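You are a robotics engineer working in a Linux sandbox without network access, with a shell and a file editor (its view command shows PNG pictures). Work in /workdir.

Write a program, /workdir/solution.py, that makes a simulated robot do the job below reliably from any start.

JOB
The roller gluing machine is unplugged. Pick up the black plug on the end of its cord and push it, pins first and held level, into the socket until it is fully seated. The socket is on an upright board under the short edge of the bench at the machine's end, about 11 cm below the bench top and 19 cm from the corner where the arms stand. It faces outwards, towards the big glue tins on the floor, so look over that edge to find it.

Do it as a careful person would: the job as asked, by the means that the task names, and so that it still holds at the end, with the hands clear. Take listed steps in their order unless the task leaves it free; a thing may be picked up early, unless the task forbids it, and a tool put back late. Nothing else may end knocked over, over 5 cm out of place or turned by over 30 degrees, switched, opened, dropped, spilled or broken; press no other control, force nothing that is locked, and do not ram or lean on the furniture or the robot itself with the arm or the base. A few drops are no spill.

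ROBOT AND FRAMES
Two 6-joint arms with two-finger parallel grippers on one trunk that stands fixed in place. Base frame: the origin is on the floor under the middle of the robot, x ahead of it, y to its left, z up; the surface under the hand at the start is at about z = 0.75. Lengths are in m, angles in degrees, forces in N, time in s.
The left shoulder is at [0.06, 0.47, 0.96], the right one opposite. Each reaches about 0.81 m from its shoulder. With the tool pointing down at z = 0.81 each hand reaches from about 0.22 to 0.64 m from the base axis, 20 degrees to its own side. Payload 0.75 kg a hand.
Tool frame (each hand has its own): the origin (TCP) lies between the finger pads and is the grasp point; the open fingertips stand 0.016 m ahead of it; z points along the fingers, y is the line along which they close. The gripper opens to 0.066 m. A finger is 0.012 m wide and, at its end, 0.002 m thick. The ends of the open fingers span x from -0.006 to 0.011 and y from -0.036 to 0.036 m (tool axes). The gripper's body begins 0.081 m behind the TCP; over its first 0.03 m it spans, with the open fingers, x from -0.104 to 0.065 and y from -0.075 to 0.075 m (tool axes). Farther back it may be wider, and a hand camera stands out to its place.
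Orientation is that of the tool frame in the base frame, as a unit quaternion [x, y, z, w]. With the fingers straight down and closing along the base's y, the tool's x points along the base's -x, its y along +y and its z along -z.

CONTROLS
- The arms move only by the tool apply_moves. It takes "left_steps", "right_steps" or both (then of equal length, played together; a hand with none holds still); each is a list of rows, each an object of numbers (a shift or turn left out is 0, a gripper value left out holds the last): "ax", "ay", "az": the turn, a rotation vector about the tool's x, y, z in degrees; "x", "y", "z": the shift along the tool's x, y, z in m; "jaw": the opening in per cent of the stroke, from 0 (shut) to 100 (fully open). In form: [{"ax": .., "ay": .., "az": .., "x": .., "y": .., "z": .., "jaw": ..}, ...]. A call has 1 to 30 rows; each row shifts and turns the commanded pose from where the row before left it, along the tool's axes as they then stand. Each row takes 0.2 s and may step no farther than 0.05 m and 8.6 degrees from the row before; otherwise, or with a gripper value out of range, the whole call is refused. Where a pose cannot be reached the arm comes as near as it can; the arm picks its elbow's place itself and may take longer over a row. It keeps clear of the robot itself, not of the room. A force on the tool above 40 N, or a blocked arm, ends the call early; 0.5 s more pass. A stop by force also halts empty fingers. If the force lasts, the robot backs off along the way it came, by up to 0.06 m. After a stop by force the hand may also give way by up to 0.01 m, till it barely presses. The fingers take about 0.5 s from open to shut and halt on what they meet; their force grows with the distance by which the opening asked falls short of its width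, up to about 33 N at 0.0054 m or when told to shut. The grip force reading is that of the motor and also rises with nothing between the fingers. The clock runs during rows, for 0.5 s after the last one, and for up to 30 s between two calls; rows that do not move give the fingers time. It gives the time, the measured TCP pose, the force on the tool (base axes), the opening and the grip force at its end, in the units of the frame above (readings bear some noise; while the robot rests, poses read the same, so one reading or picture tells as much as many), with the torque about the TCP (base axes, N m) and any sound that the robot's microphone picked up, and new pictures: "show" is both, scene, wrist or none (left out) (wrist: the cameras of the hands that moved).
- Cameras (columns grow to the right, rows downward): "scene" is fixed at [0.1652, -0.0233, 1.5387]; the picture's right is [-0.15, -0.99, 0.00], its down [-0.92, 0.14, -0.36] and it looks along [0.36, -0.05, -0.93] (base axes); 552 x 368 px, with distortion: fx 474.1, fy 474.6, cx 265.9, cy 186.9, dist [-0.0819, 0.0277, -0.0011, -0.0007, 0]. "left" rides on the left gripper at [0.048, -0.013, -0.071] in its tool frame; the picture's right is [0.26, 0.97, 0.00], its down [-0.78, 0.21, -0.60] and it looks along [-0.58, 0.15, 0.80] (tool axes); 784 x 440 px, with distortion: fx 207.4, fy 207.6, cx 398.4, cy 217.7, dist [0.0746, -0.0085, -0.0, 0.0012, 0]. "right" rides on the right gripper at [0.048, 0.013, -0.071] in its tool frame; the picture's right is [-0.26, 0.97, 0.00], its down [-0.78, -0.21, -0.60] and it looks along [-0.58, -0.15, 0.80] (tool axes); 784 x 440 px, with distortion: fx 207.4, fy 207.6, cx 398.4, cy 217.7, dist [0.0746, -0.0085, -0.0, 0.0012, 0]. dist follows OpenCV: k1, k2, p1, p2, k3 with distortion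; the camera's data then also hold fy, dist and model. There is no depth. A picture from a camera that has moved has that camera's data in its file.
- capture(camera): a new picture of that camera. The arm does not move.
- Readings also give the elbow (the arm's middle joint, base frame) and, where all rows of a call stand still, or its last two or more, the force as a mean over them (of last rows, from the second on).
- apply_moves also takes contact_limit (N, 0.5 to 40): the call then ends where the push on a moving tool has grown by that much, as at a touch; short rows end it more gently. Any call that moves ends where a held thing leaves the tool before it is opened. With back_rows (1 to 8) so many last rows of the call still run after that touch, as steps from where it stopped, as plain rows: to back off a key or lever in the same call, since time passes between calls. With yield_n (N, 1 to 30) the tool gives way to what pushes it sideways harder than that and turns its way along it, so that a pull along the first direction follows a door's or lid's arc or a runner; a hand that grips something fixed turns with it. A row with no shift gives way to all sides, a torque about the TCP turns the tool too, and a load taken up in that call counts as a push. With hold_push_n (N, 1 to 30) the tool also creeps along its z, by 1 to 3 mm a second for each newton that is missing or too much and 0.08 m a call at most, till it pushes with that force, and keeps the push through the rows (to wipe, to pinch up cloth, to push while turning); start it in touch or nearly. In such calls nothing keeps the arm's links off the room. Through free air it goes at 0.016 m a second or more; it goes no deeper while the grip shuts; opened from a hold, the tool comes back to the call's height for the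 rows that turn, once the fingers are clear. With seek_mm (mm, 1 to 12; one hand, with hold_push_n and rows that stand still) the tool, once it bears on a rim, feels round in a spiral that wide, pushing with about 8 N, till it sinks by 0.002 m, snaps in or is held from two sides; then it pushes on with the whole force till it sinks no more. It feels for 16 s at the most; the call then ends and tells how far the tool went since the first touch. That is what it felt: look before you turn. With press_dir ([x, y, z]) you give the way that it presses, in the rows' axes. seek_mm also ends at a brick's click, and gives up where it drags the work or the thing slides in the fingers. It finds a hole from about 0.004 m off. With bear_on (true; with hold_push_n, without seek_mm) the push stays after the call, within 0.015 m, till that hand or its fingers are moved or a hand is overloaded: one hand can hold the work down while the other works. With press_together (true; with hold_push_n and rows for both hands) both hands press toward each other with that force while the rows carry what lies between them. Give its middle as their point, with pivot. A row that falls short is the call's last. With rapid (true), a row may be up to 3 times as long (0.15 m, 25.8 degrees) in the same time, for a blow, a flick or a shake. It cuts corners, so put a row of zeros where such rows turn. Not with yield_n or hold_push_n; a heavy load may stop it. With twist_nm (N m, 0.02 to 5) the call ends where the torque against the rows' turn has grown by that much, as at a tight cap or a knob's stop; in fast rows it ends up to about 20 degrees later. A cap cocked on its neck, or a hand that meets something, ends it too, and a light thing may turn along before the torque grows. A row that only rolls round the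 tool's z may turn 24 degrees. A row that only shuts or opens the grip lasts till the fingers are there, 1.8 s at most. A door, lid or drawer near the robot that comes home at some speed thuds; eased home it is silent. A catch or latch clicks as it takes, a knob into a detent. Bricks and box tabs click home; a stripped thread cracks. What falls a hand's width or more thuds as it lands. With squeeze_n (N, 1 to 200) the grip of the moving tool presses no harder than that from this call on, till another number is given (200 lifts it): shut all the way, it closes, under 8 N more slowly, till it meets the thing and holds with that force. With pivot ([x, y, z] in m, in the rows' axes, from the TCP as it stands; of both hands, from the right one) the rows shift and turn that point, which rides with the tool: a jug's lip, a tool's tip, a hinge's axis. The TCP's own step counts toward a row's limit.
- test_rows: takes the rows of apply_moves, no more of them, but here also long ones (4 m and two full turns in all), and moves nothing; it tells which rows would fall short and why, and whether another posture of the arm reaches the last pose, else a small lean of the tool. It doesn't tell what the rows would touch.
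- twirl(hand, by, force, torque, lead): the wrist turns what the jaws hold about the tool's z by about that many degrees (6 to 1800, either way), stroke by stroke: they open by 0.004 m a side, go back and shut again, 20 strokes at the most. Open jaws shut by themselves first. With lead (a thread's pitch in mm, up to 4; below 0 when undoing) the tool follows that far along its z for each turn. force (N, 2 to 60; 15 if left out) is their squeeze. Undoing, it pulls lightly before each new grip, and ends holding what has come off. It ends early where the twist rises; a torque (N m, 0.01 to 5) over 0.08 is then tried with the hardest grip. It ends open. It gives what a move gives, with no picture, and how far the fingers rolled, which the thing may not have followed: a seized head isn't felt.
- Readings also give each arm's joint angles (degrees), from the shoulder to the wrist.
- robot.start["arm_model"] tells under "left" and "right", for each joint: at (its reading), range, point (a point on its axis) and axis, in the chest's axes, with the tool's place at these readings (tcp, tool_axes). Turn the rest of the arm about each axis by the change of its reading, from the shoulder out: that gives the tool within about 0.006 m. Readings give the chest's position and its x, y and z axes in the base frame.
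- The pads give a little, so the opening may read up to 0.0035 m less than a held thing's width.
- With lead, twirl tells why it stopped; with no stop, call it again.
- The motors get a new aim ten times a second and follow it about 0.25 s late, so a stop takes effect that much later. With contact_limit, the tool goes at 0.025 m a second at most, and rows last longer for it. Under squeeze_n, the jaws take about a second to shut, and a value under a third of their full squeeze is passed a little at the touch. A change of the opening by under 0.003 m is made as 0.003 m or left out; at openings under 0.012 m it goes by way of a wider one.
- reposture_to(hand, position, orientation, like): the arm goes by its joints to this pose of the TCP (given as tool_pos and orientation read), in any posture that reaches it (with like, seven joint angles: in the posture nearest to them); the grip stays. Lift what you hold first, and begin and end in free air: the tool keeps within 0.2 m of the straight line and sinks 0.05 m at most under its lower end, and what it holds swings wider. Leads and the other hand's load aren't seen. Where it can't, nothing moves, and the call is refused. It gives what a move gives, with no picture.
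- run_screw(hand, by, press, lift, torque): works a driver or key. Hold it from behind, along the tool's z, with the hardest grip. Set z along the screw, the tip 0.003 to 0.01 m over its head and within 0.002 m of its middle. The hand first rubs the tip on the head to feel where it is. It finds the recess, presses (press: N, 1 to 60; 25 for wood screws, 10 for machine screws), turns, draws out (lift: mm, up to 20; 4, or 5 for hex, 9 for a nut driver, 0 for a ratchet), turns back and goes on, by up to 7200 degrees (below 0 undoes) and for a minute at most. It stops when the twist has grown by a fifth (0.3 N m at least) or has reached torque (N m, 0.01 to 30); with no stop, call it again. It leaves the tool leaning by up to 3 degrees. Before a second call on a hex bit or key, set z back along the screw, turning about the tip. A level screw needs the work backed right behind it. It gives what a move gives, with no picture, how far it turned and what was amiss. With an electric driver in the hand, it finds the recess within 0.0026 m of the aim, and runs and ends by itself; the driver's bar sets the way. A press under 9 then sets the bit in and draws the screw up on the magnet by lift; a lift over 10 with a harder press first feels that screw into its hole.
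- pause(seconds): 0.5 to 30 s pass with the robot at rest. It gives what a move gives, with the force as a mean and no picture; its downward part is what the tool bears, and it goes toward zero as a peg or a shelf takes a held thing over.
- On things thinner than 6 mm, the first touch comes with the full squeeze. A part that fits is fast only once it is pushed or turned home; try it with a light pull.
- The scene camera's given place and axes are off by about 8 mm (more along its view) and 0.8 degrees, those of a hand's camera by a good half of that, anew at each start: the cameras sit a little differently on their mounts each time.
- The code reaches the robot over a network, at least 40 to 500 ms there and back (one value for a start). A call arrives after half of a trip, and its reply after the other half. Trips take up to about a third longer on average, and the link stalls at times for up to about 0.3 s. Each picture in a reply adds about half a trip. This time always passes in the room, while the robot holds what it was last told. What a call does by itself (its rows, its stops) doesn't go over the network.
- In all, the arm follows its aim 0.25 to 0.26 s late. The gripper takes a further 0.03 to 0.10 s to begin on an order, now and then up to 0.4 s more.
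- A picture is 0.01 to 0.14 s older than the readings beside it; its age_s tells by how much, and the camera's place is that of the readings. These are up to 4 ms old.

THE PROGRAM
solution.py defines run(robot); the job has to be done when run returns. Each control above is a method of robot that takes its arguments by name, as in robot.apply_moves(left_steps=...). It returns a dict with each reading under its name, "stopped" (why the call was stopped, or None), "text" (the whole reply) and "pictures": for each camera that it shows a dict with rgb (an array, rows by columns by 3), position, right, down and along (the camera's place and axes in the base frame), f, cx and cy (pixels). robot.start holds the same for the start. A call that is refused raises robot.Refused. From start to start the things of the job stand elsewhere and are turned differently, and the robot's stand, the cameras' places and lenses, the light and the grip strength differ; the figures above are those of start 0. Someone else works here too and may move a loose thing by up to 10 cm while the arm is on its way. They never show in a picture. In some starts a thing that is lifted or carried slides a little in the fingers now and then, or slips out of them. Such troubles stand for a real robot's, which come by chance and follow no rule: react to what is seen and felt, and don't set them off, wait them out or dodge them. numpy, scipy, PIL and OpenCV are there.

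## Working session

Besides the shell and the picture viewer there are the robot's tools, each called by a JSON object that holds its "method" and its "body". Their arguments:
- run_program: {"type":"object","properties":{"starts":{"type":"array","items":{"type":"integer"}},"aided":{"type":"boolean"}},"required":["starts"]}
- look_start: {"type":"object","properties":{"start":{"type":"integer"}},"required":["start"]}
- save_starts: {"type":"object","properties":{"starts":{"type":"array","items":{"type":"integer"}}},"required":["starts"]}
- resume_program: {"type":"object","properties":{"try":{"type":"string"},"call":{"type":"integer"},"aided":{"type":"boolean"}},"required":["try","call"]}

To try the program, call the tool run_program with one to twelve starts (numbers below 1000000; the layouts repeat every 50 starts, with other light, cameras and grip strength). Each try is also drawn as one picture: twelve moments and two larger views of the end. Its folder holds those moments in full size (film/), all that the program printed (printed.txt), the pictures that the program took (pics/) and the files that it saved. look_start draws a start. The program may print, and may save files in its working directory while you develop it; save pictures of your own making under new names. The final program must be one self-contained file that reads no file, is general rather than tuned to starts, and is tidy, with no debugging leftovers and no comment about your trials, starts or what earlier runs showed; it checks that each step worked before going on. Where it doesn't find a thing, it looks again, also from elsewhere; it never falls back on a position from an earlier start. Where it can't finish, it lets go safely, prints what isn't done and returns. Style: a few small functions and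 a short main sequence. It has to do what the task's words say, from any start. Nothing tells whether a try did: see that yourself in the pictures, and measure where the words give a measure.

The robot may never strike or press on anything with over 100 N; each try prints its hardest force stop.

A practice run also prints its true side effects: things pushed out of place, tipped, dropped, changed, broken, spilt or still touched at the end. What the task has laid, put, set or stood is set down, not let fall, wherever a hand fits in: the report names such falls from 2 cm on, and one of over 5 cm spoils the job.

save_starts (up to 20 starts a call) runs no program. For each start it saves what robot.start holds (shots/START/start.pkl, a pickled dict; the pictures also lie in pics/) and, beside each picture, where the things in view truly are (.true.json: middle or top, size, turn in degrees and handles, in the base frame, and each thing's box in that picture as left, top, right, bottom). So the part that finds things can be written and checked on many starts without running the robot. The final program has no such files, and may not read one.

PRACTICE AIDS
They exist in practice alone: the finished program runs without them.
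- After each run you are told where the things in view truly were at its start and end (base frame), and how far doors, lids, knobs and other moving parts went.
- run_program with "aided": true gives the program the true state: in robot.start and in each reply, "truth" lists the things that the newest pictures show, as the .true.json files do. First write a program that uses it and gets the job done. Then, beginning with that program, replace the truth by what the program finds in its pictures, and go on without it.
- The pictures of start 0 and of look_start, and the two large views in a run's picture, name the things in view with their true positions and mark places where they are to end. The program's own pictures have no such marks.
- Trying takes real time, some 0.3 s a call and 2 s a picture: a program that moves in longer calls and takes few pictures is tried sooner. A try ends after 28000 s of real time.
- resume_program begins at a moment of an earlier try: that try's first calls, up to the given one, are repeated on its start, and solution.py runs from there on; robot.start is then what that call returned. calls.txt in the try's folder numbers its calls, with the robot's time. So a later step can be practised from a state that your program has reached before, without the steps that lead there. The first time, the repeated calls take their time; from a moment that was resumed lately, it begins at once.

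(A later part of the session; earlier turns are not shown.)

{"method": "run_program", "body": {"starts": [0], "aided": true}}

```text
start 0: the program ran to its end; ended at 19 s after 17 calls; force stops 0; side effects: none; picture: runs/003_start0/film.png
truly, at the start (base frame, m): roller gluing machine plug middle [0.467, -0.085, 0.77], turned -4.0 degrees; socket middle [0.53, -0.002, 0.64], turned -180.0 degrees; wooden mallet middle [0.795, -0.316, 0.804], turned 151.0 degrees
truly, at the end (base frame, m): roller gluing machine plug middle [0.467, -0.085, 0.77], turned -4.0 degrees; socket middle [0.53, -0.002, 0.64], turned -180.0 degrees; roller gluing machine cord middle [0.669, -0.008, 0.678]; white work tray middle [0.665, -0.385, 0.765], turned 90.0 degrees; tangle of rubber bands middle [0.715, -0.12, 0.769], turned 105.0 degrees; wooden mallet middle [0.795, -0.316, 0.804], turned 151.0 degrees; batch card middle [0.652, -0.57, 0.759], turned 99.0 degrees; glued block of batch cards middle [0.648, -0.575, 0.755], turned 92.0 degrees; tangle of rubber bands middle [0.773, -0.105, 0.769], turned 105.0 degrees; red tin cap middle [0.393, 0.377, 0.359], turned 93.0 degrees
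ntre': [0.53, -0.002, 0.64], 'size': [0.084, 0.084, 0.022], 'yaw': -180.0, 'tilt': 90, 'foot_top_z': [0.598, 0.682]}, {'name': 'wooden mallet', 'centre': [0.795, -0.316, 0.804], 'size': [0.399, 0.078, 0.12], 'yaw': 151.0, 'tilt': 3, 'foot_top_z': [0.733, 0.874]}]
left hand would fall short: row 4, 5, 6, 7 (row 4: the arm is stretched; short by 0.028 m and 0.0 degrees; no clear posture reaches the last pose from here)
cmd [ 0.467 -0.085  0.9  ] err [-68.2  97.7  62.5] [0.46 0.23 0.  ] None [53.5, 57.0, 0.0, 15.9, 0.0, 107.6, 53.4] [-6.6, 11.2, -1.4]
every row is in reach
cmd [ 0.467 -0.085  0.83 ] err [-68.1  97.9  39.7] [1.95 1.37 0.23] None [53.5, 54.3, 0.0, 39.1, 0.0, 89.2, 53.6] [22.1, -27.4, -0.8]
every row is in reach
cmd [ 0.467 -0.085  0.83 ] err [-68.1  97.9  39.8] [1.95 1.37 0.23] None [53.5, 54.2, 0.0, 39.1, 0.0, 89.1, 53.6] [22.3, -28.3, -0.1]
time_s: 6.5
left_tool_pos: [0.3989, 0.0129, 0.8698]
left_orientation: [-0.002, 1.0, 0.017, -0.012]
left_force: [22.3, -28.3, -0.1]
left_mean force: [21.52, -28.62, -0.84]
left_wrist_torque: [0.3, 0.21, -0.01]
left_width: 0.0661
left_grip_force: 0.1
left_joint angles: [53.5, 54.2, 0.0, 39.1, 0.0, 89.1, 53.6]
left_elbow: [0.2261, 0.2461, 1.0869]
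right_tool_pos: [0.3598, -0.4002, 1.0242]
right_orientation: [0.0, 1.0, -0.002, -0.013]
right_force: [13.5, 3.6, 3.9]
right_mean force: [13.01, 3.93, 4.12]
right_wrist_torque: [-0.2, 0.38, 0.02]
right_width: 0.0661
right_grip_force: 0.1
right_joint angles: [13.0, -8.2, 0.0, 106.1, 0.2, 83.6, 12.9]
right_elbow: [0.076, -0.4661, 1.265]
left joints allow a turn about the tool's z of: [220.0, -120.0]
chest position: [0.0001, -0.0, 0.9599]
chest axes: [[1.0, 0.0, 0.0], [0.0, 1.0, 0.0], [0.0, 0.0, 1.0]]
every row is in reach
cmd [ 0.467 -0.085  0.83 ] err [-68.6  97.9  43.2] [1.54 1.22 0.16] None [53.5, 53.5, 0.0, 40.0, 0.0, 88.6, -36.4] [17.8, -24.5, 0.7]
every row is in reach
cmd [ 0.467 -0.085  0.89 ] err [-67.3  95.5  64.7] [-0.16  0.    0.  ] None [53.5, 54.9, 0.0, 21.5, 0.0, 103.6, -36.5] [-14.0, 19.2, -4.1]
every row is in reach
cmd [0.53  0.138 0.89 ] err [-69.4  93.7  48.1] [0.81 1.78 0.  ] None [30.7, 25.0, 0.0, 78.3, 0.2, 78.7, -59.4] [17.1, -12.1, 0.3]
every row is in reach
cmd [0.53  0.138 0.76 ] err [-67.8  94.3  68.8] [-0.51 -0.17 -0.38] None [20.1, 28.4, 0.0, 100.6, 35.7, 47.0, -94.3] [1.8, -1.1, 7.0]
every row is in reach
cmd [0.53  0.118 0.69 ] err [-71.6  91.9  64. ] [ 0.15 -0.17 -0.28] None [11.5, 49.6, 0.0, 102.5, 86.4, 61.3, -148.7] [-10.7, 0.8, 7.9]
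```

```bash
cd /workdir && ls -R runs/003_start0; cat runs/003_start0/calls.txt | cut -c1-200
```

```text
runs/003_start0:
calls.txt
film
film.png
log.pkl
pics
printed.txt
solution.py

runs/003_start0/film:
00_0s.png
01_0s.png
02_5s.png
03_5s.png
04_5s.png
05_10s.png
06_10s.png
07_16s.png
08_16s.png
09_16s.png
10_19s.png
11_19s.png

runs/003_start0/pics:
000_left.json
000_left.png
000_right.json
000_right.png
000_scene.json
000_scene.png
003_left.json
003_left.png
005_left.json
005_left.png
010_left.json
010_left.png
013_left.json
013_left.png
015_left.json
015_left.png
017_left.json
017_left.png
020_left.json
020_left.png
1 1.6 s apply_moves
2 1.8 s test_rows
3 3.4 s apply_moves
4 3.7 s test_rows
5 5.1 s apply_moves
6 5.4 s test_rows
7 6.5 s apply_moves
8 6.7 s test_rows
9 10.0 s apply_moves
10 10.4 s test_rows
11 11.8 s apply_moves
12 12.1 s test_rows
13 14.2 s apply_moves
14 14.5 s test_rows
15 16.2 s apply_moves
16 16.5 s test_rows
17 18.4 s apply_moves
```

View /workdir/runs/003_start0/film.png

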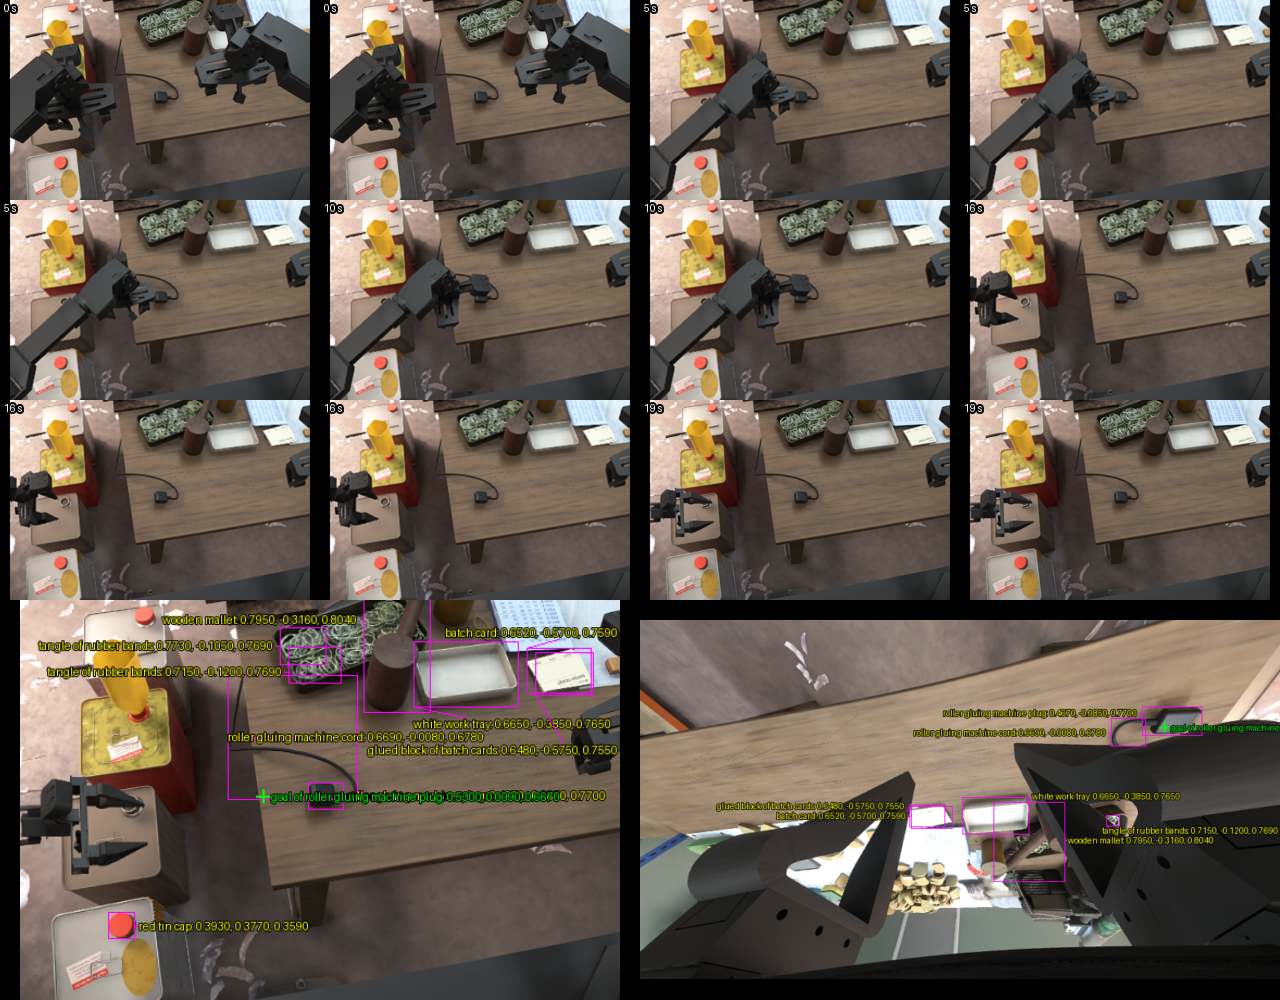

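```bash
cd /workdir/runs/003_start0/pics && python3 -c "
import cv2,numpy as np
I=[cv2.imread(f'{n}_left.png') for n in ['005','010','017','020']]
cv2.imwrite('/tmp/a.png',np.vstack([np.hstack(I[:2]),np.hstack(I[2:])]))"
```

```text
(no output)
```

View /tmp/a.png

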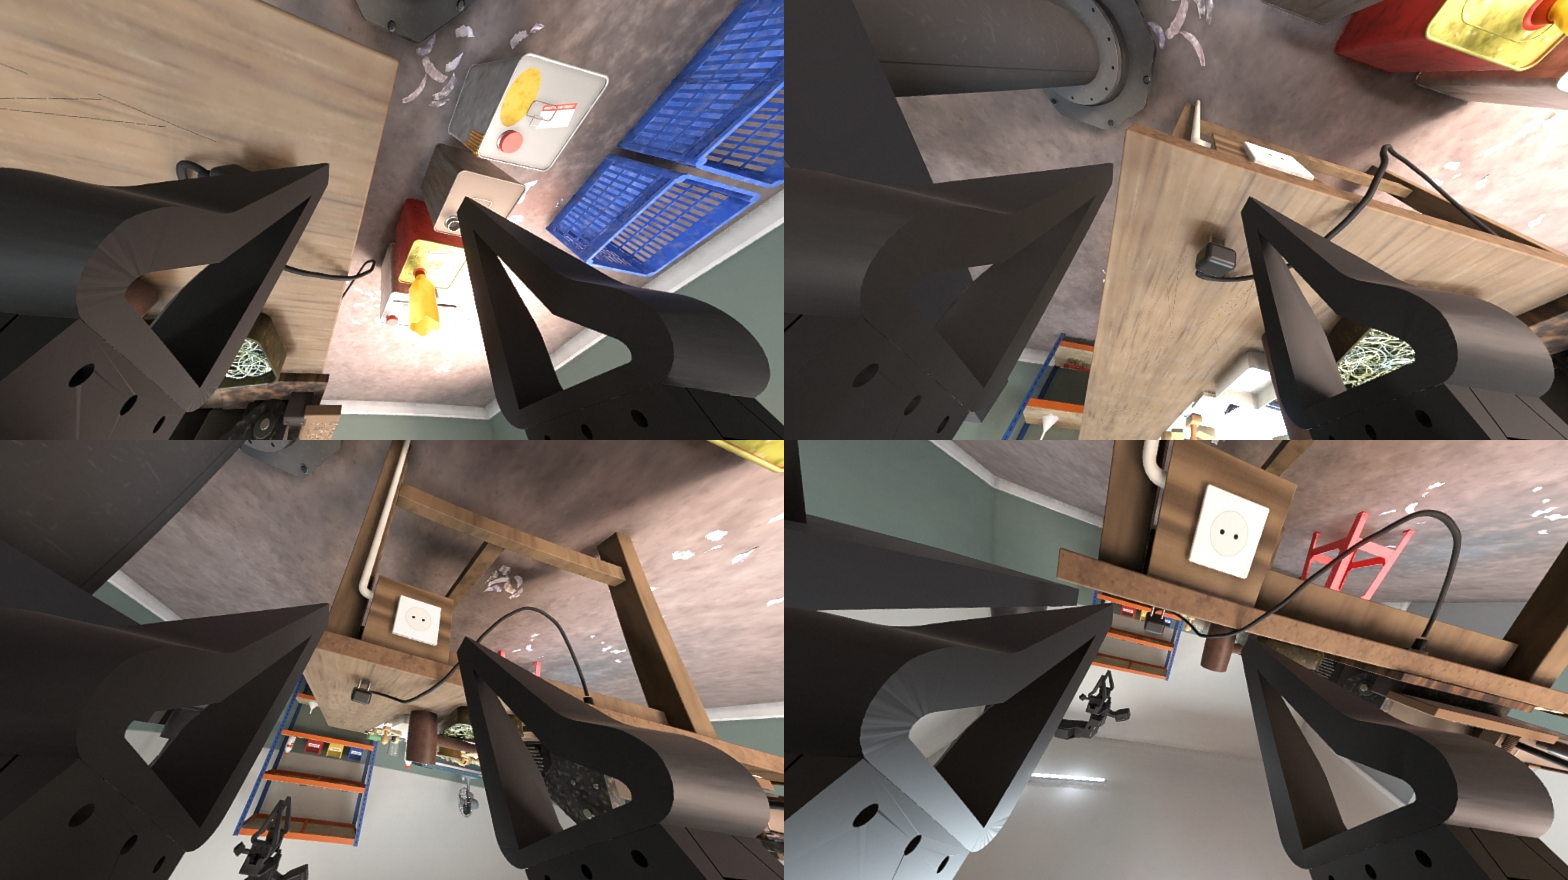

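```bash
cd /workdir/runs/003_start0/pics && python3 -c "
import cv2,numpy as np
def c(n,x,y,w):
    return cv2.resize(cv2.imread(f'{n}_left.png')[y-w:y+w,x-w:x+w],(500,500),interpolation=cv2.INTER_CUBIC)
cv2.imwrite('/tmp/a.png',np.vstack([np.hstack([c('010',435,258,35),c('017',365,250,25),c('020',375,180,25)]),np.hstack([c('020',445,90,65),c('017',415,180,50),c('013',435,238,35)])]))"
```

```text
(no output)
```

View /tmp/a.png

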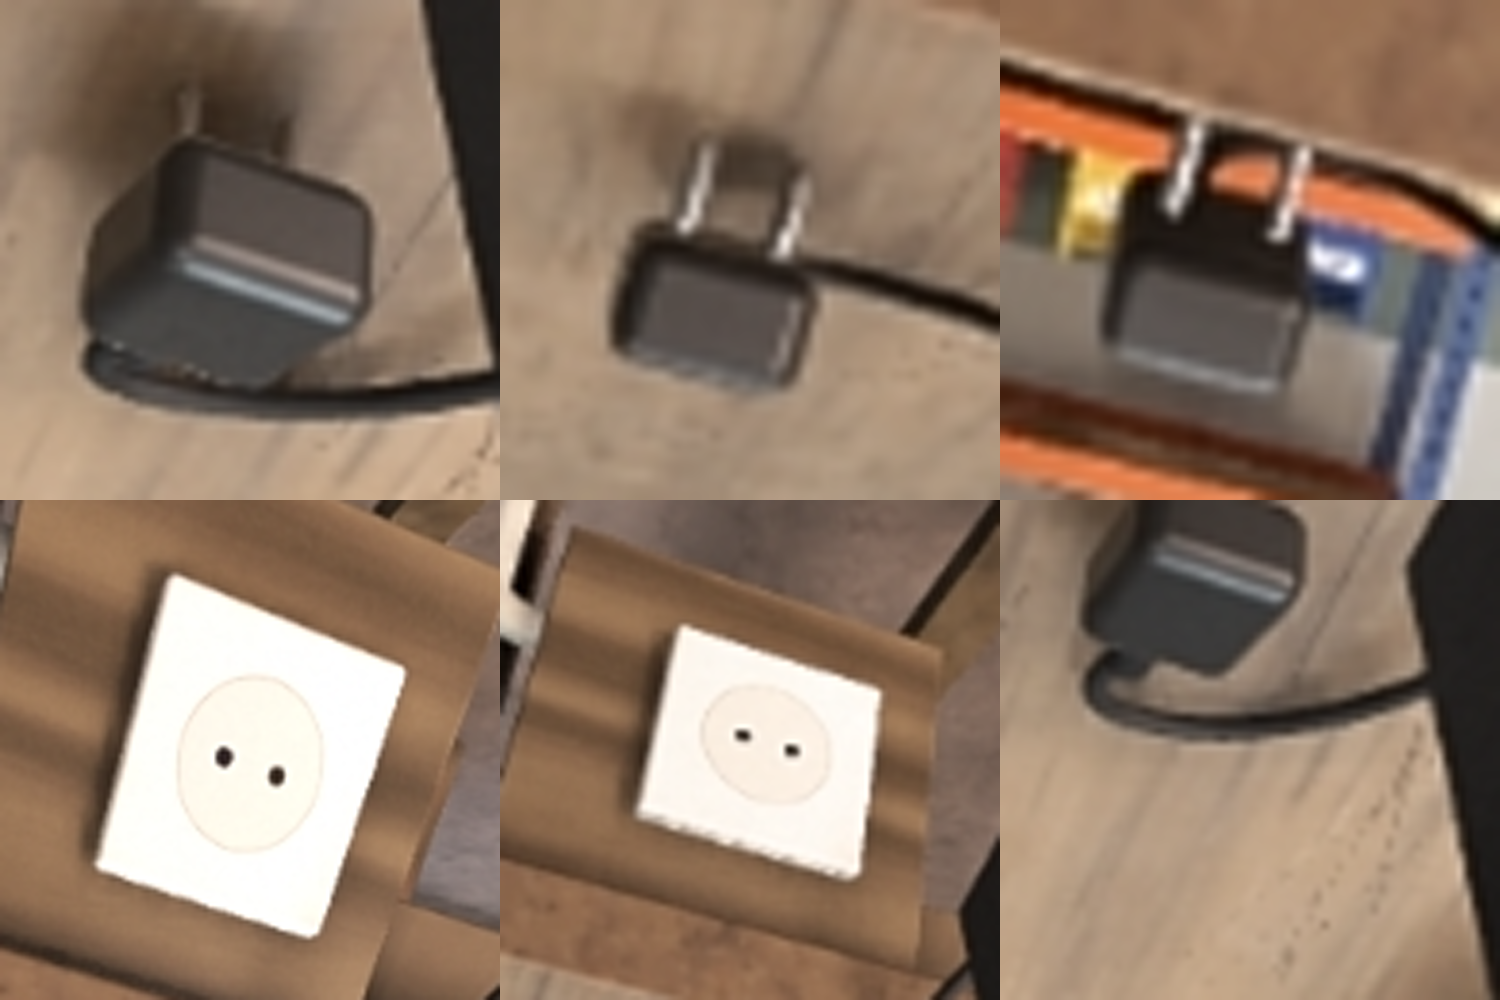

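```bash
mkdir -p /workdir/dev && cd /workdir && cat > dev/base.py <<'E'
import numpy as np, pickle
from scipy.spatial.transform import Rotation as Rot
np.set_printoptions(precision=4,suppress=True,linewidth=200)
def pose(r,h):
    return np.array(r[h+'_tool_pos']), Rot.from_quat(r[h+'_orientation']).as_matrix()
def rot(v): return Rot.from_rotvec(v,degrees=True).as_matrix()
def rows_to(p0,R0,p1,R1,step=0.04,turn=7.5,jaw=None):
    rv=Rot.from_matrix(R0.T@R1).as_rotvec()
    n=int(max(1,np.ceil(np.linalg.norm(p1-p0)/step),np.ceil(np.degrees(np.linalg.norm(rv))/turn)))
    rows=[];R=R0
    for i in range(n):
        d=R.T@(p1-p0)/n; a=np.degrees(rv/n)
        row=dict(x=d[0],y=d[1],z=d[2],ax=a[0],ay=a[1],az=a[2])
        if jaw is not None: row['jaw']=jaw
        rows.append({k:float(v) for k,v in row.items()}); R=R@Rot.from_rotvec(rv/n).as_matrix()
    return rows
def frame(z,x):
    z=np.array(z,float);z/=np.linalg.norm(z);x=np.array(x,float);x-=z*(x@z);x/=np.linalg.norm(x)
    return np.c_[x,np.cross(z,x),z]
class Rig:
    def __init__(s,robot):
        s.robot=robot; s.r=robot.start; s.log=[]; s.truth={}
        s.note(s.r,'start')
    def note(s,r,tag):
        s.r=r
        for t in r.get('truth',[]) or []: s.truth[t['name']]=t
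        s.log.append((tag,r))
    def pose(s,h): return pose(s.r,h)
    def rows(s,h,rows,tag='',**k):
        r=s.robot.apply_moves(**{h+'_steps':rows},**k); s.note(r,tag); return r
    def go(s,h,p,R,tag='',fix=1,step=0.04,jaw=None,show='none',**k):
        p=np.array(p,float)
        for i in range(fix+1):
            rows=rows_to(*s.pose(h),p,R,step=step,jaw=jaw)
            while len(rows)>29:
                s.rows(h,rows[:29]); rows=rows[29:]
            r=s.rows(h,rows+[{}],tag,show=show if i==fix else 'none',**k)
            pm,Rm=s.pose(h)
            print(tag,h,i,'err',np.round((pm-p)*1000,1),np.round(Rot.from_matrix(Rm@R.T).as_rotvec(degrees=True),1),r['stopped'],r[h+'_joint angles'],r[h+'_force'])
            if r['stopped']: break
        return r
    def plug(s):
        t=s.truth['roller gluing machine plug']; return np.array(t['centre']),t['yaw'],t['tilt']
    def save(s): pickle.dump(s.log,open('log.pkl','wb'))
E
cat > dev/e2.py <<'E'
def run(robot):
    g=Rig(robot)
    c,yaw,tilt=g.plug(); sock=np.array(g.truth['socket']['centre'])
    yaw=(yaw+60)%360-60 if yaw>-100 or 1 else yaw
    p,R=g.pose('left'); g.go('left',[0.33,0.25,1.0],R,'park',fix=0)
    P=rot([0,0,yaw])@rot([tilt,0,0])
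    body=c+P@[0,0,0.0095]
    def down(a): return rot([0,0,a])@frame([0,0,-1],[-1,0,0])
    # tool y along plug x: hand yaw = yaw +- 90
    goal=115
    yaw=(yaw-goal+180)%360-180+goal
    off=-90
    a=yaw+off
    p,R=g.pose('right')
    g.go('right',body+[0,0,0.12],down(a/2),'half',fix=0,show='wrist')
    g.go('right',body+[0,0,0.08],down(a),'above',show='both')
    g.go('right',body+[0,0,0.04],down(a),'near',show='wrist')
    g.go('right',body+[0,0,0.008],down(a),'at',show='wrist',step=0.01)
    r=g.rows('right',[{'jaw':0},{},{}],'shut',show='both'); print(r['right_width'],r['right_grip_force'],g.plug())
    z0=g.pose('right')[0][2]
    g.go('right',body+[0,0,0.035],down(a),'lift',show='both',fix=0); print(g.plug())
    spot=np.array([sock[0]-0.10,sock[1]-0.06,z0+0.03])
    g.go('right',spot,down(goal+off),'carry',show='both',step=0.02); print(g.plug(),g.r['right_width'])
    g.go('right',spot-[0,0,0.03],down(goal+off),'lower',show='both',step=0.01); print(g.plug())
    r=g.rows('right',[{'jaw':70},{},{'jaw':100},{}],'open',show='both'); print('open',g.plug())
    g.go('right',spot+[0,0,0.06],down(goal+off),'up',show='both',step=0.02,fix=0); print(g.plug())
    robot.pause(seconds=4)
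    g.go('right',spot+[0,-0.2,0.12],down(0),'away',show='both',fix=0); print('RESULT',spot,g.plug())
    g.save()
E
cat dev/base.py dev/e2.py > solution.py
```

```text
(no output)
```

{"method": "run_program", "body": {"starts": [0,9,5], "aided": true}}

```text
start 0: the program ran to its end; ended at 36 s after 18 calls; force stops 0; side effects: none; picture: runs/004_start0/film.png
truly, at the start (base frame, m): roller gluing machine plug middle [0.467, -0.085, 0.77], turned -4.0 degrees; socket middle [0.53, -0.002, 0.64], turned -180.0 degrees; wooden mallet middle [0.795, -0.316, 0.804], turned 151.0 degrees
truly, at the end (base frame, m): roller gluing machine plug middle [0.449, -0.022, 0.768], turned 87.0 degrees; socket middle [0.53, -0.002, 0.64], turned -180.0 degrees; wooden mallet middle [0.795, -0.316, 0.804], turned 151.0 degrees; white work tray middle [0.665, -0.385, 0.765], turned 90.0 degrees; tangle of rubber bands middle [0.737, -0.203, 0.769], turned 105.0 degrees; tangle of rubber bands middle [0.715, -0.12, 0.769], turned 105.0 degrees; tangle of rubber bands middle [0.759, -0.284, 0.769], turned 105.0 degrees; rubber band tin middle [0.766, -0.194, 0.769], turned 105.0 degrees; tangle of rubber bands middle [0.795, -0.187, 0.769], turned 105.0 degrees; tangle of rubber bands middle [0.773, -0.105, 0.769], turned 105.0 degrees; tangle of rubber bands middle [0.817, -0.269, 0.769], turned 105.0 degrees; batch card middle [0.652, -0.57, 0.759], turned 99.0 degrees; glue pot lid middle [0.82, -0.408, 0.834], turned 90.0 degrees; glued block of batch cards middle [0.648, -0.575, 0.755], turned 92.0 degrees; yellow pull ring middle [0.772, -0.459, 0.752], turned 98.0 degrees; yellow glue pot middle [0.82, -0.408, 0.793], turned 90.0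 degrees
park left 0 err [ 0.3 -1.1 -5.3] [0.3 0.7 0. ] None [39.3, 0.3, 0.0, 102.3, 0.0, 78.8, 39.2] [11.9, -10.2, 1.6]
half right 0 err [-0.8 -1.1  4. ] [ 0.1 -0.  -0. ] None [43.1, 45.9, 0.0, 48.6, 0.0, 85.4, 90.1] [-19.4, -17.9, -3.9]
above right 0 err [1.8 2.3 1.9] [ 0.2 -0.3  0.3] None [43.2, 48.5, 0.0, 51.7, 0.1, 79.4, 136.8] [2.3, 2.4, 6.4]
above right 1 err [ 0.1 -0.6 -3.1] [-0.2  0.1 -0.2] None [43.2, 48.5, 0.0, 52.8, -0.1, 78.9, 137.3] [4.6, 3.7, 4.6]
near right 0 err [0.3 0.6 4.5] [ 0.1 -0.1 -0.2] None [43.2, 50.5, 0.0, 55.3, 0.0, 74.0, 137.3] [3.0, 2.1, 5.9]
near right 1 err [0.2 0.7 0.3] [ 0.2 -0.3 -0.2] None [43.2, 50.7, 0.0, 55.8, 0.0, 73.3, 137.3] [2.4, 2.4, 5.7]
at right 0 err [-0.7 -0.9 -3.6] [-0.2  0.2  0.4] None [43.1, 53.7, 0.0, 57.0, 0.1, 69.5, 136.7] [3.6, 3.2, 4.2]
at right 1 err [-1.2 -0.7 -4. ] [-0.2  0.3  0.2] None [43.1, 53.7, 0.0, 57.1, 0.2, 69.5, 136.8] [-3.0, -1.2, 2.9]
0.0356 32.8 (array([ 0.465, -0.086,  0.77 ]), -1.0, 21)
lift right 0 err [ -5.8  -5.3 -26.6] [-1.6  2.   0. ] None [43.1, 53.6, 0.0, 56.5, 0.2, 72.4, 137.1] [7.3, 5.9, -8.7]
(array([ 0.46 , -0.092,  0.773]), -1.0, 20)
carry right 0 err [ 2.4 -1.4  4.2] [-0.3 -0.7 -0.6] None [47.8, 49.1, 0.0, 59.0, -0.8, 71.8, 23.5] [14.9, 15.3, -6.3]
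carry right 1 err [-0.   1.4  4.1] [ 0.2 -0.1  0.2] None [47.9, 49.1, 0.0, 59.0, 0.1, 71.7, 22.6] [6.2, 6.3, -5.3]
(array([ 0.437, -0.045,  0.805]), 118.0, 18) 0.0358
lower right 0 err [ 3.3  5.3 20.6] [ 1.6 -1.3  0.3] None [47.9, 49.9, 0.0, 60.2, 0.1, 67.9, 22.5] [-5.5, -6.6, 2.5]
lower right 1 err [-0.2  1.   0.9] [ 0.3 -0.3  0.2] None [47.9, 51.8, 0.0, 60.5, -0.1, 67.3, 22.6] [-5.9, -6.0, 3.7]
(array([ 0.436, -0.045,  0.772]), 118.0, 18)
open (array([ 0.449, -0.022,  0.768]), 87.0, 90)
up right 0 err [ -3.9  -4.2 -26.8] [-1.9  1.7 -0. ] None [47.8, 47.7, 0.0, 55.9, 0.0, 78.9, 22.8] [1.1, 0.9, -8.3]
(array([ 0.449, -0.022,  0.768]), 87.0, 90)
away right 0 err [2.8 3.8 7.4] [ 1.1 -0.3 -0.1] None [29.2, 16.0, 0.0, 91.6, 0.9, 71.6, 29.0] [14.5, 7.2, -1.5]
RESULT [ 0.43   -0.062   0.8143] (array([ 0.449, -0.022,  0.768]), 87.0, 90)

start 9: the program ran to its end; ended at 37 s after 18 calls; force stops 0; side effects: none; picture: runs/004_start9/film.png
truly, at the start (base frame, m): roller gluing machine plug middle [0.523, -0.135, 0.771], turned -85.0 degrees; socket middle [0.53, -0.052, 0.64], turned -180.0 degrees; wooden mallet middle [0.795, -0.366, 0.804], turned 151.0 degrees
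truly, at the end (base frame, m): roller gluing machine plug middle [0.487, -0.068, 0.771], turned -127.0 degrees; socket middle [0.53, -0.052, 0.64], turned -180.0 degrees; wooden mallet middle [0.795, -0.366, 0.804], turned 151.0 degrees; white work tray middle [0.665, -0.435, 0.765], turned 90.0 degrees; tangle of rubber bands middle [0.738, -0.253, 0.769], turned 105.0 degrees; tangle of rubber bands middle [0.715, -0.17, 0.769], turned 105.0 degrees; tangle of rubber bands middle [0.759, -0.334, 0.769], turned 105.0 degrees; rubber band tin middle [0.766, -0.244, 0.769], turned 105.0 degrees; tangle of rubber bands middle [0.795, -0.237, 0.769], turned 105.0 degrees; tangle of rubber bands middle [0.773, -0.155, 0.769], turned 105.0 degrees; batch card middle [0.652, -0.62, 0.759], turned 99.0 degrees; glued block of batch cards middle [0.648, -0.625, 0.755], turned 92.0 degrees; glue pot lid middle [0.82, -0.458, 0.834], turned 90.0 degrees; yellow pull ring middle [0.772, -0.509, 0.752], turned 98.0 degrees; yellow glue pot middle [0.82, -0.458, 0.793], turned 90.0 degrees
park left 0 err [ 0.4 -1.3 -5.4] [0.3 0.8 0.1] None [39.3, 0.4, 0.0, 102.2, 0.0, 78.9, 39.2] [11.0, -10.9, 3.1]
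half right 0 err [-2.  -1.4  1.7] [ 0.1 -0.1 -0.2] None [35.9, 49.8, 0.0, 41.4, 0.0, 88.7, -56.4] [-23.4, -16.0, -4.1]
above right 0 err [ 2.7  1.7 -0.2] [ 0.   0.  -0.2] None [35.9, 53.0, 0.0, 43.3, 0.0, 83.6, -148.9] [-21.0, -15.4, -0.5]
above right 1 err [-0.6 -0.8 -8.5] [-0.5  0.7  0.2] None [35.9, 53.0, 0.0, 45.0, 0.0, 82.8, -149.3] [15.1, 10.8, 2.1]
near right 0 err [ 1.9  1.2 12. ] [ 0.7 -0.9  0.2] None [35.9, 53.0, 0.0, 48.7, 0.0, 77.2, -149.3] [5.4, 3.2, 4.9]
near right 1 err [-1.1 -1.  -1. ] [-0.2  0.4  0.2] None [35.9, 54.3, 0.0, 48.7, 0.0, 77.4, -149.3] [-20.8, -15.8, 0.8]
at right 0 err [2.2 2.7 2.4] [ 0.4 -0.4  0. ] None [36.0, 56.9, 0.0, 49.3, 0.0, 73.2, -149.1] [5.2, 3.2, 3.9]
at right 1 err [ 0.6  1.3 -0. ] [ 0.1 -0.1  0. ] None [36.0, 56.9, 0.0, 49.8, 0.0, 73.1, -149.1] [3.0, 2.5, 4.4]
0.0351 33.1 (array([ 0.522, -0.132,  0.771]), -85.0, 6)
lift right 0 err [ -5.9  -5.6 -26.8] [-1.6  2.1 -0.1] None [35.9, 56.9, 0.0, 49.6, -0.1, 76.0, -149.1] [-3.6, -1.1, -7.6]
(array([ 0.515, -0.14 ,  0.772]), -85.0, 4)
carry right 0 err [ 0.2 -1.1  2.6] [-0.1 -0.1  0.3] None [44.0, 41.1, 0.0, 73.8, -0.2, 65.0, 18.8] [16.4, 15.3, -5.6]
carry right 1 err [-0.5  0.3  2.8] [ 0.  -0.2  0.1] None [44.2, 41.1, 0.0, 73.8, -0.2, 64.9, 19.2] [10.3, 8.8, -4.6]
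(array([ 0.429, -0.11 ,  0.804]), 116.0, 4) 0.0352
lower right 0 err [ 5.6  6.3 19.1] [ 1.5 -1.8 -0.2] None [44.2, 42.6, 0.0, 73.9, -0.2, 61.2, 19.4] [0.5, 0.3, 3.7]
lower right 1 err [ 0.7 -0.2  0.2] [-0.1 -0.  -0.2] None [44.0, 44.4, 0.0, 74.5, -0.1, 61.2, 19.3] [-0.8, 0.6, 5.4]
(array([ 0.43 , -0.11 ,  0.772]), 116.0, 4)
open (array([ 0.487, -0.068,  0.771]), -127.0, 55)
up right 0 err [ -4.9  -5.9 -22.3] [-1.9  1.7 -0.4] None [44.0, 38.6, 0.0, 71.3, -0.1, 72.6, 19.3] [-1.6, -1.9, -7.1]
(array([ 0.487, -0.068,  0.771]), -127.0, 55)
away right 0 err [0.2 3.9 4.2] [ 1.7 -0.5 -0.1] None [22.9, 11.4, 0.0, 98.2, 1.6, 69.4, 22.4] [14.0, 7.2, -2.3]
RESULT [ 0.43   -0.112   0.8181] (array([ 0.487, -0.068,  0.771]), -127.0, 55)

start 5: the program ran to its end; ended at 32 s after 18 calls; force stops 0; side effects: none; picture: runs/004_start5/film.png
truly, at the start (base frame, m): roller gluing machine plug middle [0.492, -0.132, 0.771], turned 168.0 degrees; socket middle [0.48, -0.002, 0.64], turned -180.0 degrees; wooden mallet middle [0.744, -0.316, 0.804], turned 151.0 degrees; white work tray middle [0.615, -0.385, 0.765], turned 90.0 degrees; tangle of rubber bands middle [0.687, -0.204, 0.769], turned 105.0 degrees; tangle of rubber bands middle [0.709, -0.285, 0.769], turned 105.0 degrees; tangle of rubber bands middle [0.665, -0.12, 0.769], turned 105.0 degrees; rubber band tin middle [0.716, -0.195, 0.769], turned 105.0 degrees; tangle of rubber bands middle [0.745, -0.187, 0.769], turned 105.0 degrees; glue pot lid middle [0.77, -0.409, 0.834], turned 90.0 degrees; tangle of rubber bands middle [0.767, -0.269, 0.769], turned 105.0 degrees; tangle of rubber bands middle [0.723, -0.105, 0.769], turned 105.0 degrees; batch card middle [0.602, -0.57,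 0.759], turned 99.0 degrees; glued block of batch cards middle [0.598, -0.575, 0.755], turned 92.0 degrees; yellow glue pot middle [0.77, -0.409, 0.793], turned 90.0 degrees; yellow pull ring middle [0.721, -0.459, 0.752], turned 98.0 degrees
truly, at the end (base frame, m): roller gluing machine plug middle [0.393, -0.056, 0.771], turned 130.0 degrees; socket middle [0.48, -0.002, 0.64], turned -180.0 degrees; wooden mallet middle [0.744, -0.316, 0.804], turned 151.0 degrees; white work tray middle [0.615, -0.385, 0.765], turned 90.0 degrees; tangle of rubber bands middle [0.687, -0.204, 0.769], turned 105.0 degrees; tangle of rubber bands middle [0.665, -0.12, 0.769], turned 105.0 degrees; tangle of rubber bands middle [0.709, -0.285, 0.769], turned 105.0 degrees; rubber band tin middle [0.716, -0.195, 0.769], turned 105.0 degrees; tangle of rubber bands middle [0.745, -0.187, 0.769], turned 105.0 degrees; tangle of rubber bands middle [0.723, -0.105, 0.769], turned 105.0 degrees; batch card middle [0.602, -0.57, 0.759], turned 99.0 degrees; glue pot lid middle [0.77, -0.409, 0.834], turned 90.0 degrees; yellow pull ring middle [0.721, -0.459, 0.752], turned 98.0 degrees; yellow glue pot middle [0.77, -0.409, 0.793], turned 90.0 degrees
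park left 0 err [ 0.  -0.8 -4.3] [0.1 0.8 0. ] None [39.2, 0.2, 0.0, 102.2, 0.1, 79.0, 39.2] [12.1, -9.7, 3.5]
half right 0 err [-0.6 -1.3  1.9] [ 0.  -0.4 -0.5] None [38.0, 43.1, 0.0, 53.9, -0.2, 82.8, -0.5] [-21.4, -18.1, -3.5]
above right 0 err [2.2 2.1 3.2] [ 0.2 -0.   0.2] None [38.0, 46.1, 0.0, 55.8, 0.1, 78.0, -40.2] [6.3, 3.9, 5.4]
above right 1 err [-0.3 -0.4 -4.4] [-0.2  0.3  0.3] None [38.0, 46.1, 0.0, 57.3, 0.0, 77.0, -40.3] [2.9, 1.6, 1.8]
near right 0 err [0.5 0.6 7.5] [ 0.3 -0.5 -0. ] None [38.1, 47.5, 0.0, 60.2, -0.1, 71.8, -40.0] [2.6, 0.9, 5.2]
near right 1 err [-1.1 -0.9 -3. ] [-0.1  0.1 -0. ] None [38.1, 48.5, 0.0, 60.4, -0.1, 71.3, -40.0] [-12.2, -9.7, 3.5]
at right 0 err [0.5 0.6 0.7] [-0.2  0.1 -0. ] None [38.1, 51.4, 0.0, 60.4, -0.1, 68.4, -40.0] [-5.2, -3.3, 4.3]
at right 1 err [0.8 0.7 0. ] [-0.2  0.  -0. ] None [38.1, 51.4, 0.0, 60.5, -0.1, 68.2, -40.0] [5.0, 5.0, 5.0]
0.0361 32.4 (array([ 0.494, -0.131,  0.771]), 170.0, 0)
lift right 0 err [ -5.8  -4.1 -23.2] [-1.2  1.8 -0. ] None [38.0, 50.8, 0.0, 61.0, 0.1, 70.3, -40.1] [18.5, 14.8, -9.0]
(array([ 0.488, -0.137,  0.776]), 169.0, 2)
carry right 0 err [ 2.7 -2.7 -1.7] [-0.7 -0.6  0.2] None [51.8, 42.5, 0.0, 72.4, -1.0, 65.4, 27.0] [16.7, 19.9, -5.7]
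carry right 1 err [-0.1 -0.5 -1.2] [-0.1  0.1 -0.4] None [51.9, 42.4, 0.0, 72.4, 0.0, 65.4, 27.2] [10.5, 12.8, -8.5]
(array([ 0.383, -0.061,  0.794]), 115.0, 7) 0.0363
lower right 0 err [ 4.4  5.6 25.2] [ 1.9 -1.6 -0. ] None [51.9, 42.4, 0.0, 73.2, 0.0, 62.0, 26.9] [3.9, 3.9, 4.4]
lower right 1 err [0.6 1.5 5.9] [ 0.5 -0.3  0.2] None [51.9, 44.4, 0.0, 73.5, 0.1, 61.4, 26.6] [-2.8, -6.7, 7.5]
(array([ 0.383, -0.059,  0.772]), 116.0, 8)
open (array([ 0.393, -0.056,  0.771]), 130.0, 13)
up right 0 err [ -4.7  -5.2 -25.5] [-2.   1.6  0.2] None [51.9, 39.9, 0.0, 69.9, 0.1, 72.9, 26.6] [-0.7, -2.5, -9.6]
(array([ 0.393, -0.056,  0.771]), 130.0, 13)
away right 0 err [1.8 4.3 7.1] [ 1.1 -0.6  0. ] None [33.1, 8.0, 0.0, 102.5, 0.8, 68.4, 32.7] [14.1, 10.9, -2.3]
RESULT [ 0.38  -0.062  0.817] (array([ 0.393, -0.056,  0.771]), 130.0, 13)
```

```bash
cd /workdir && cat > dev/mont.py <<'E'
import sys,cv2,numpy as np,glob
def mont(files,cols=2,out='/tmp/a.png',w=784):
    I=[]
    for f in files:
        i=cv2.imread(f) if isinstance(f,str) else f
        i=cv2.resize(i,(w,int(i.shape[0]*w/i.shape[1])),interpolation=cv2.INTER_CUBIC)
        if isinstance(f,str): cv2.putText(i,'/'.join(f.split('/')[-3::2]),(5,15),0,0.5,(0,255,255),1)
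        I.append(i)
    h=max(i.shape[0] for i in I)
    I=[np.pad(i,((0,h-i.shape[0]),(0,0),(0,0))) for i in I]
    while len(I)%cols: I.append(np.zeros_like(I[0]))
    cv2.imwrite(out,np.vstack([np.hstack(I[k:k+cols]) for k in range(0,len(I),cols)]))
if __name__=='__main__':
    mont(sys.argv[3:],int(sys.argv[1]),w=int(sys.argv[2]))
E
ls runs/004_start0/pics/*.png; python3 dev/mont.py 2 784 $(ls runs/004_start0/pics/*right.png | sed -n '3,8p')
```

```text
runs/004_start0/pics/000_left.png
runs/004_start0/pics/000_right.png
runs/004_start0/pics/000_scene.png
runs/004_start0/pics/002_right.png
runs/004_start0/pics/005_right.png
runs/004_start0/pics/005_scene.png
runs/004_start0/pics/007_right.png
runs/004_start0/pics/009_right.png
runs/004_start0/pics/011_right.png
runs/004_start0/pics/011_scene.png
runs/004_start0/pics/012_right.png
runs/004_start0/pics/012_scene.png
runs/004_start0/pics/014_right.png
runs/004_start0/pics/014_scene.png
runs/004_start0/pics/016_right.png
runs/004_start0/pics/016_scene.png
runs/004_start0/pics/017_right.png
runs/004_start0/pics/017_scene.png
runs/004_start0/pics/018_right.png
runs/004_start0/pics/018_scene.png
runs/004_start0/pics/020_right.png
runs/004_start0/pics/020_scene.png
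```

View /tmp/a.png

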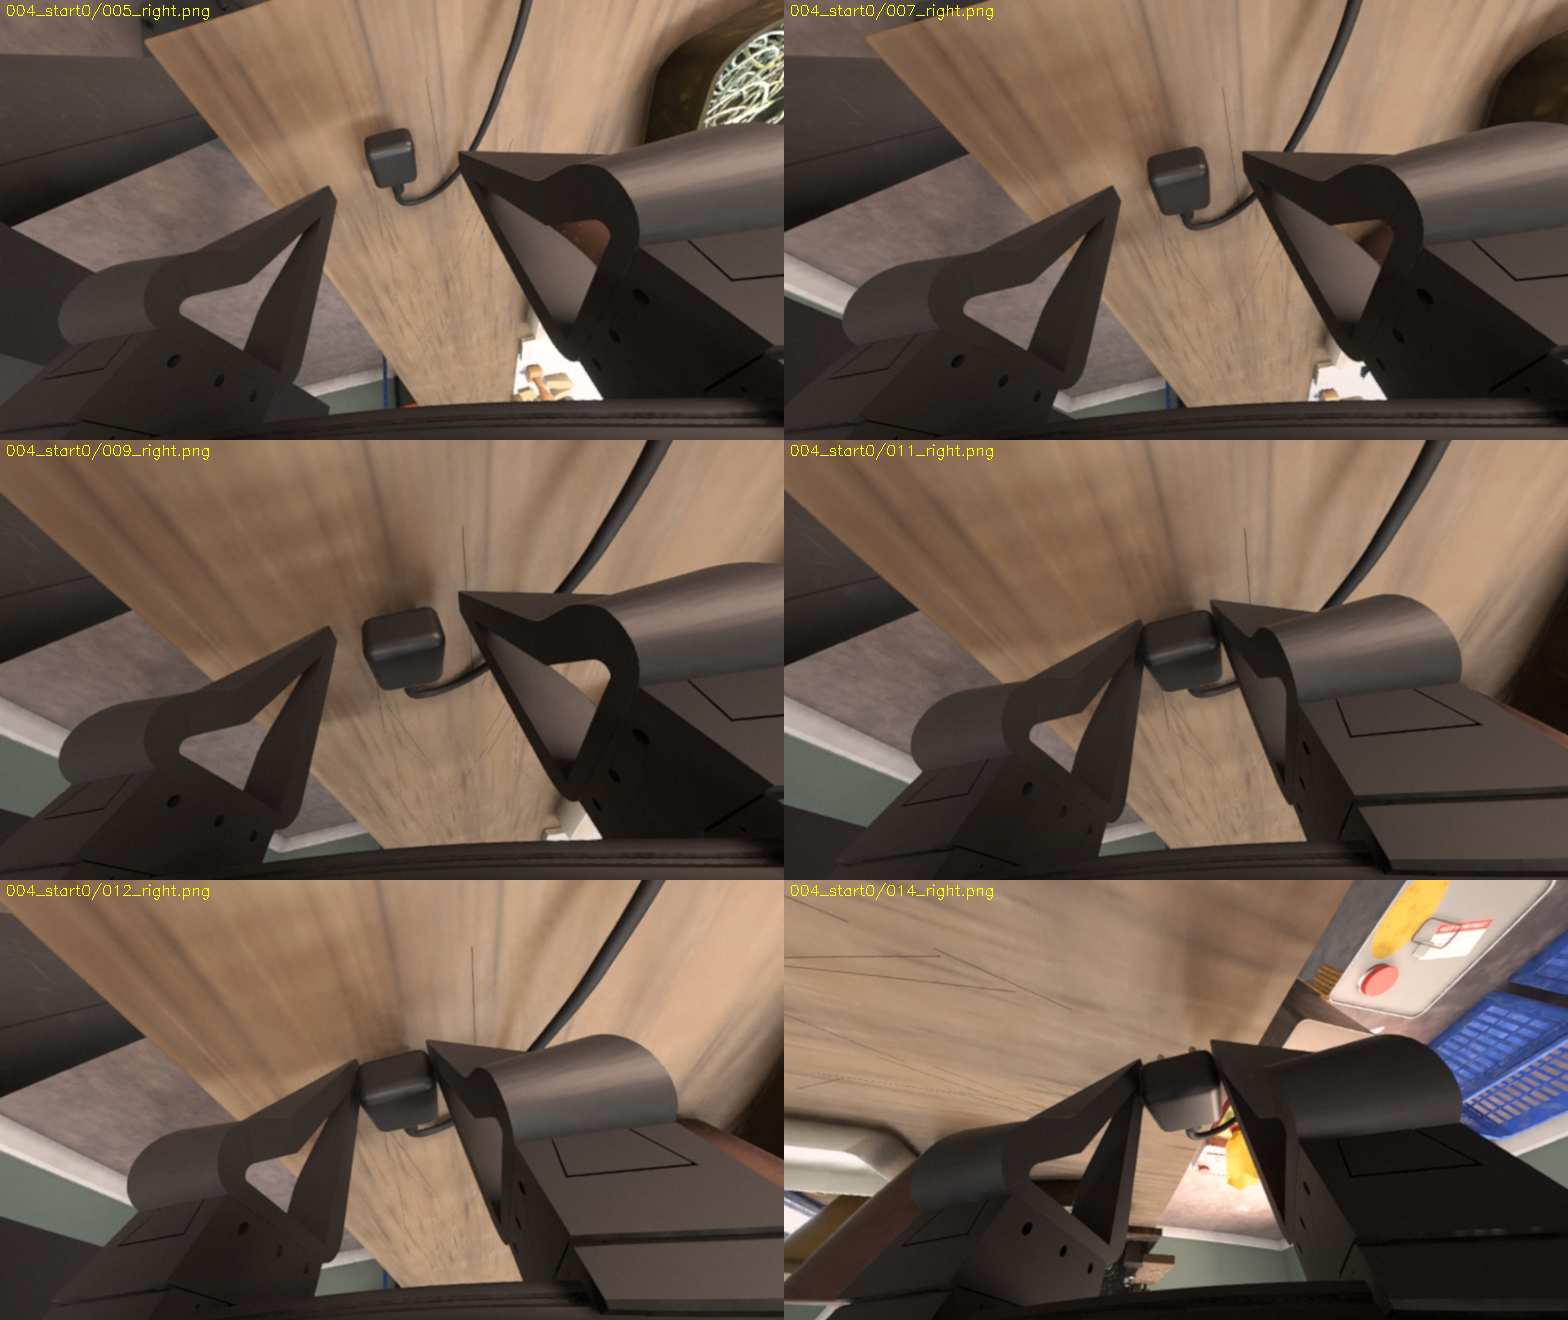

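```bash
cd /workdir && python3 dev/mont.py 3 552 runs/004_start{0,9,5}/pics/000_scene.png runs/004_start{0,9,5}/pics/016_scene.png runs/004_start{0,9,5}/pics/020_scene.png runs/004_start{0,9,5}/pics/018_right.png; ls runs/004_start9/pics/*scene.png runs/004_start5/pics/*scene.png
```

```text
runs/004_start5/pics/000_scene.png
runs/004_start5/pics/005_scene.png
runs/004_start5/pics/010_scene.png
runs/004_start5/pics/011_scene.png
runs/004_start5/pics/013_scene.png
runs/004_start5/pics/015_scene.png
runs/004_start5/pics/016_scene.png
runs/004_start5/pics/017_scene.png
runs/004_start5/pics/019_scene.png
runs/004_start9/pics/000_scene.png
runs/004_start9/pics/005_scene.png
runs/004_start9/pics/010_scene.png
runs/004_start9/pics/011_scene.png
runs/004_start9/pics/014_scene.png
runs/004_start9/pics/016_scene.png
runs/004_start9/pics/017_scene.png
runs/004_start9/pics/018_scene.png
runs/004_start9/pics/020_scene.png[ WARN:0@0.046] global loadsave.cpp:275 findDecoder imread_('runs/004_start5/pics/020_scene.png'): can't open/read file: check file path/integrity
Traceback (most recent call last):
  File "/workdir/dev/mont.py", line 14, in <module>
    mont(sys.argv[3:],int(sys.argv[1]),w=int(sys.argv[2]))
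    ~~~~^^^^^^^^^^^^^^^^^^^^^^^^^^^^^^^^^^^^^^^^^^^^^^^^^^
  File "/workdir/dev/mont.py", line 6, in mont
    i=cv2.resize(i,(w,int(i.shape[0]*w/i.shape[1])),interpolation=cv2.INTER_CUBIC)
                          ^^^^^^^
AttributeError: 'NoneType' object has no attribute 'shape'
```

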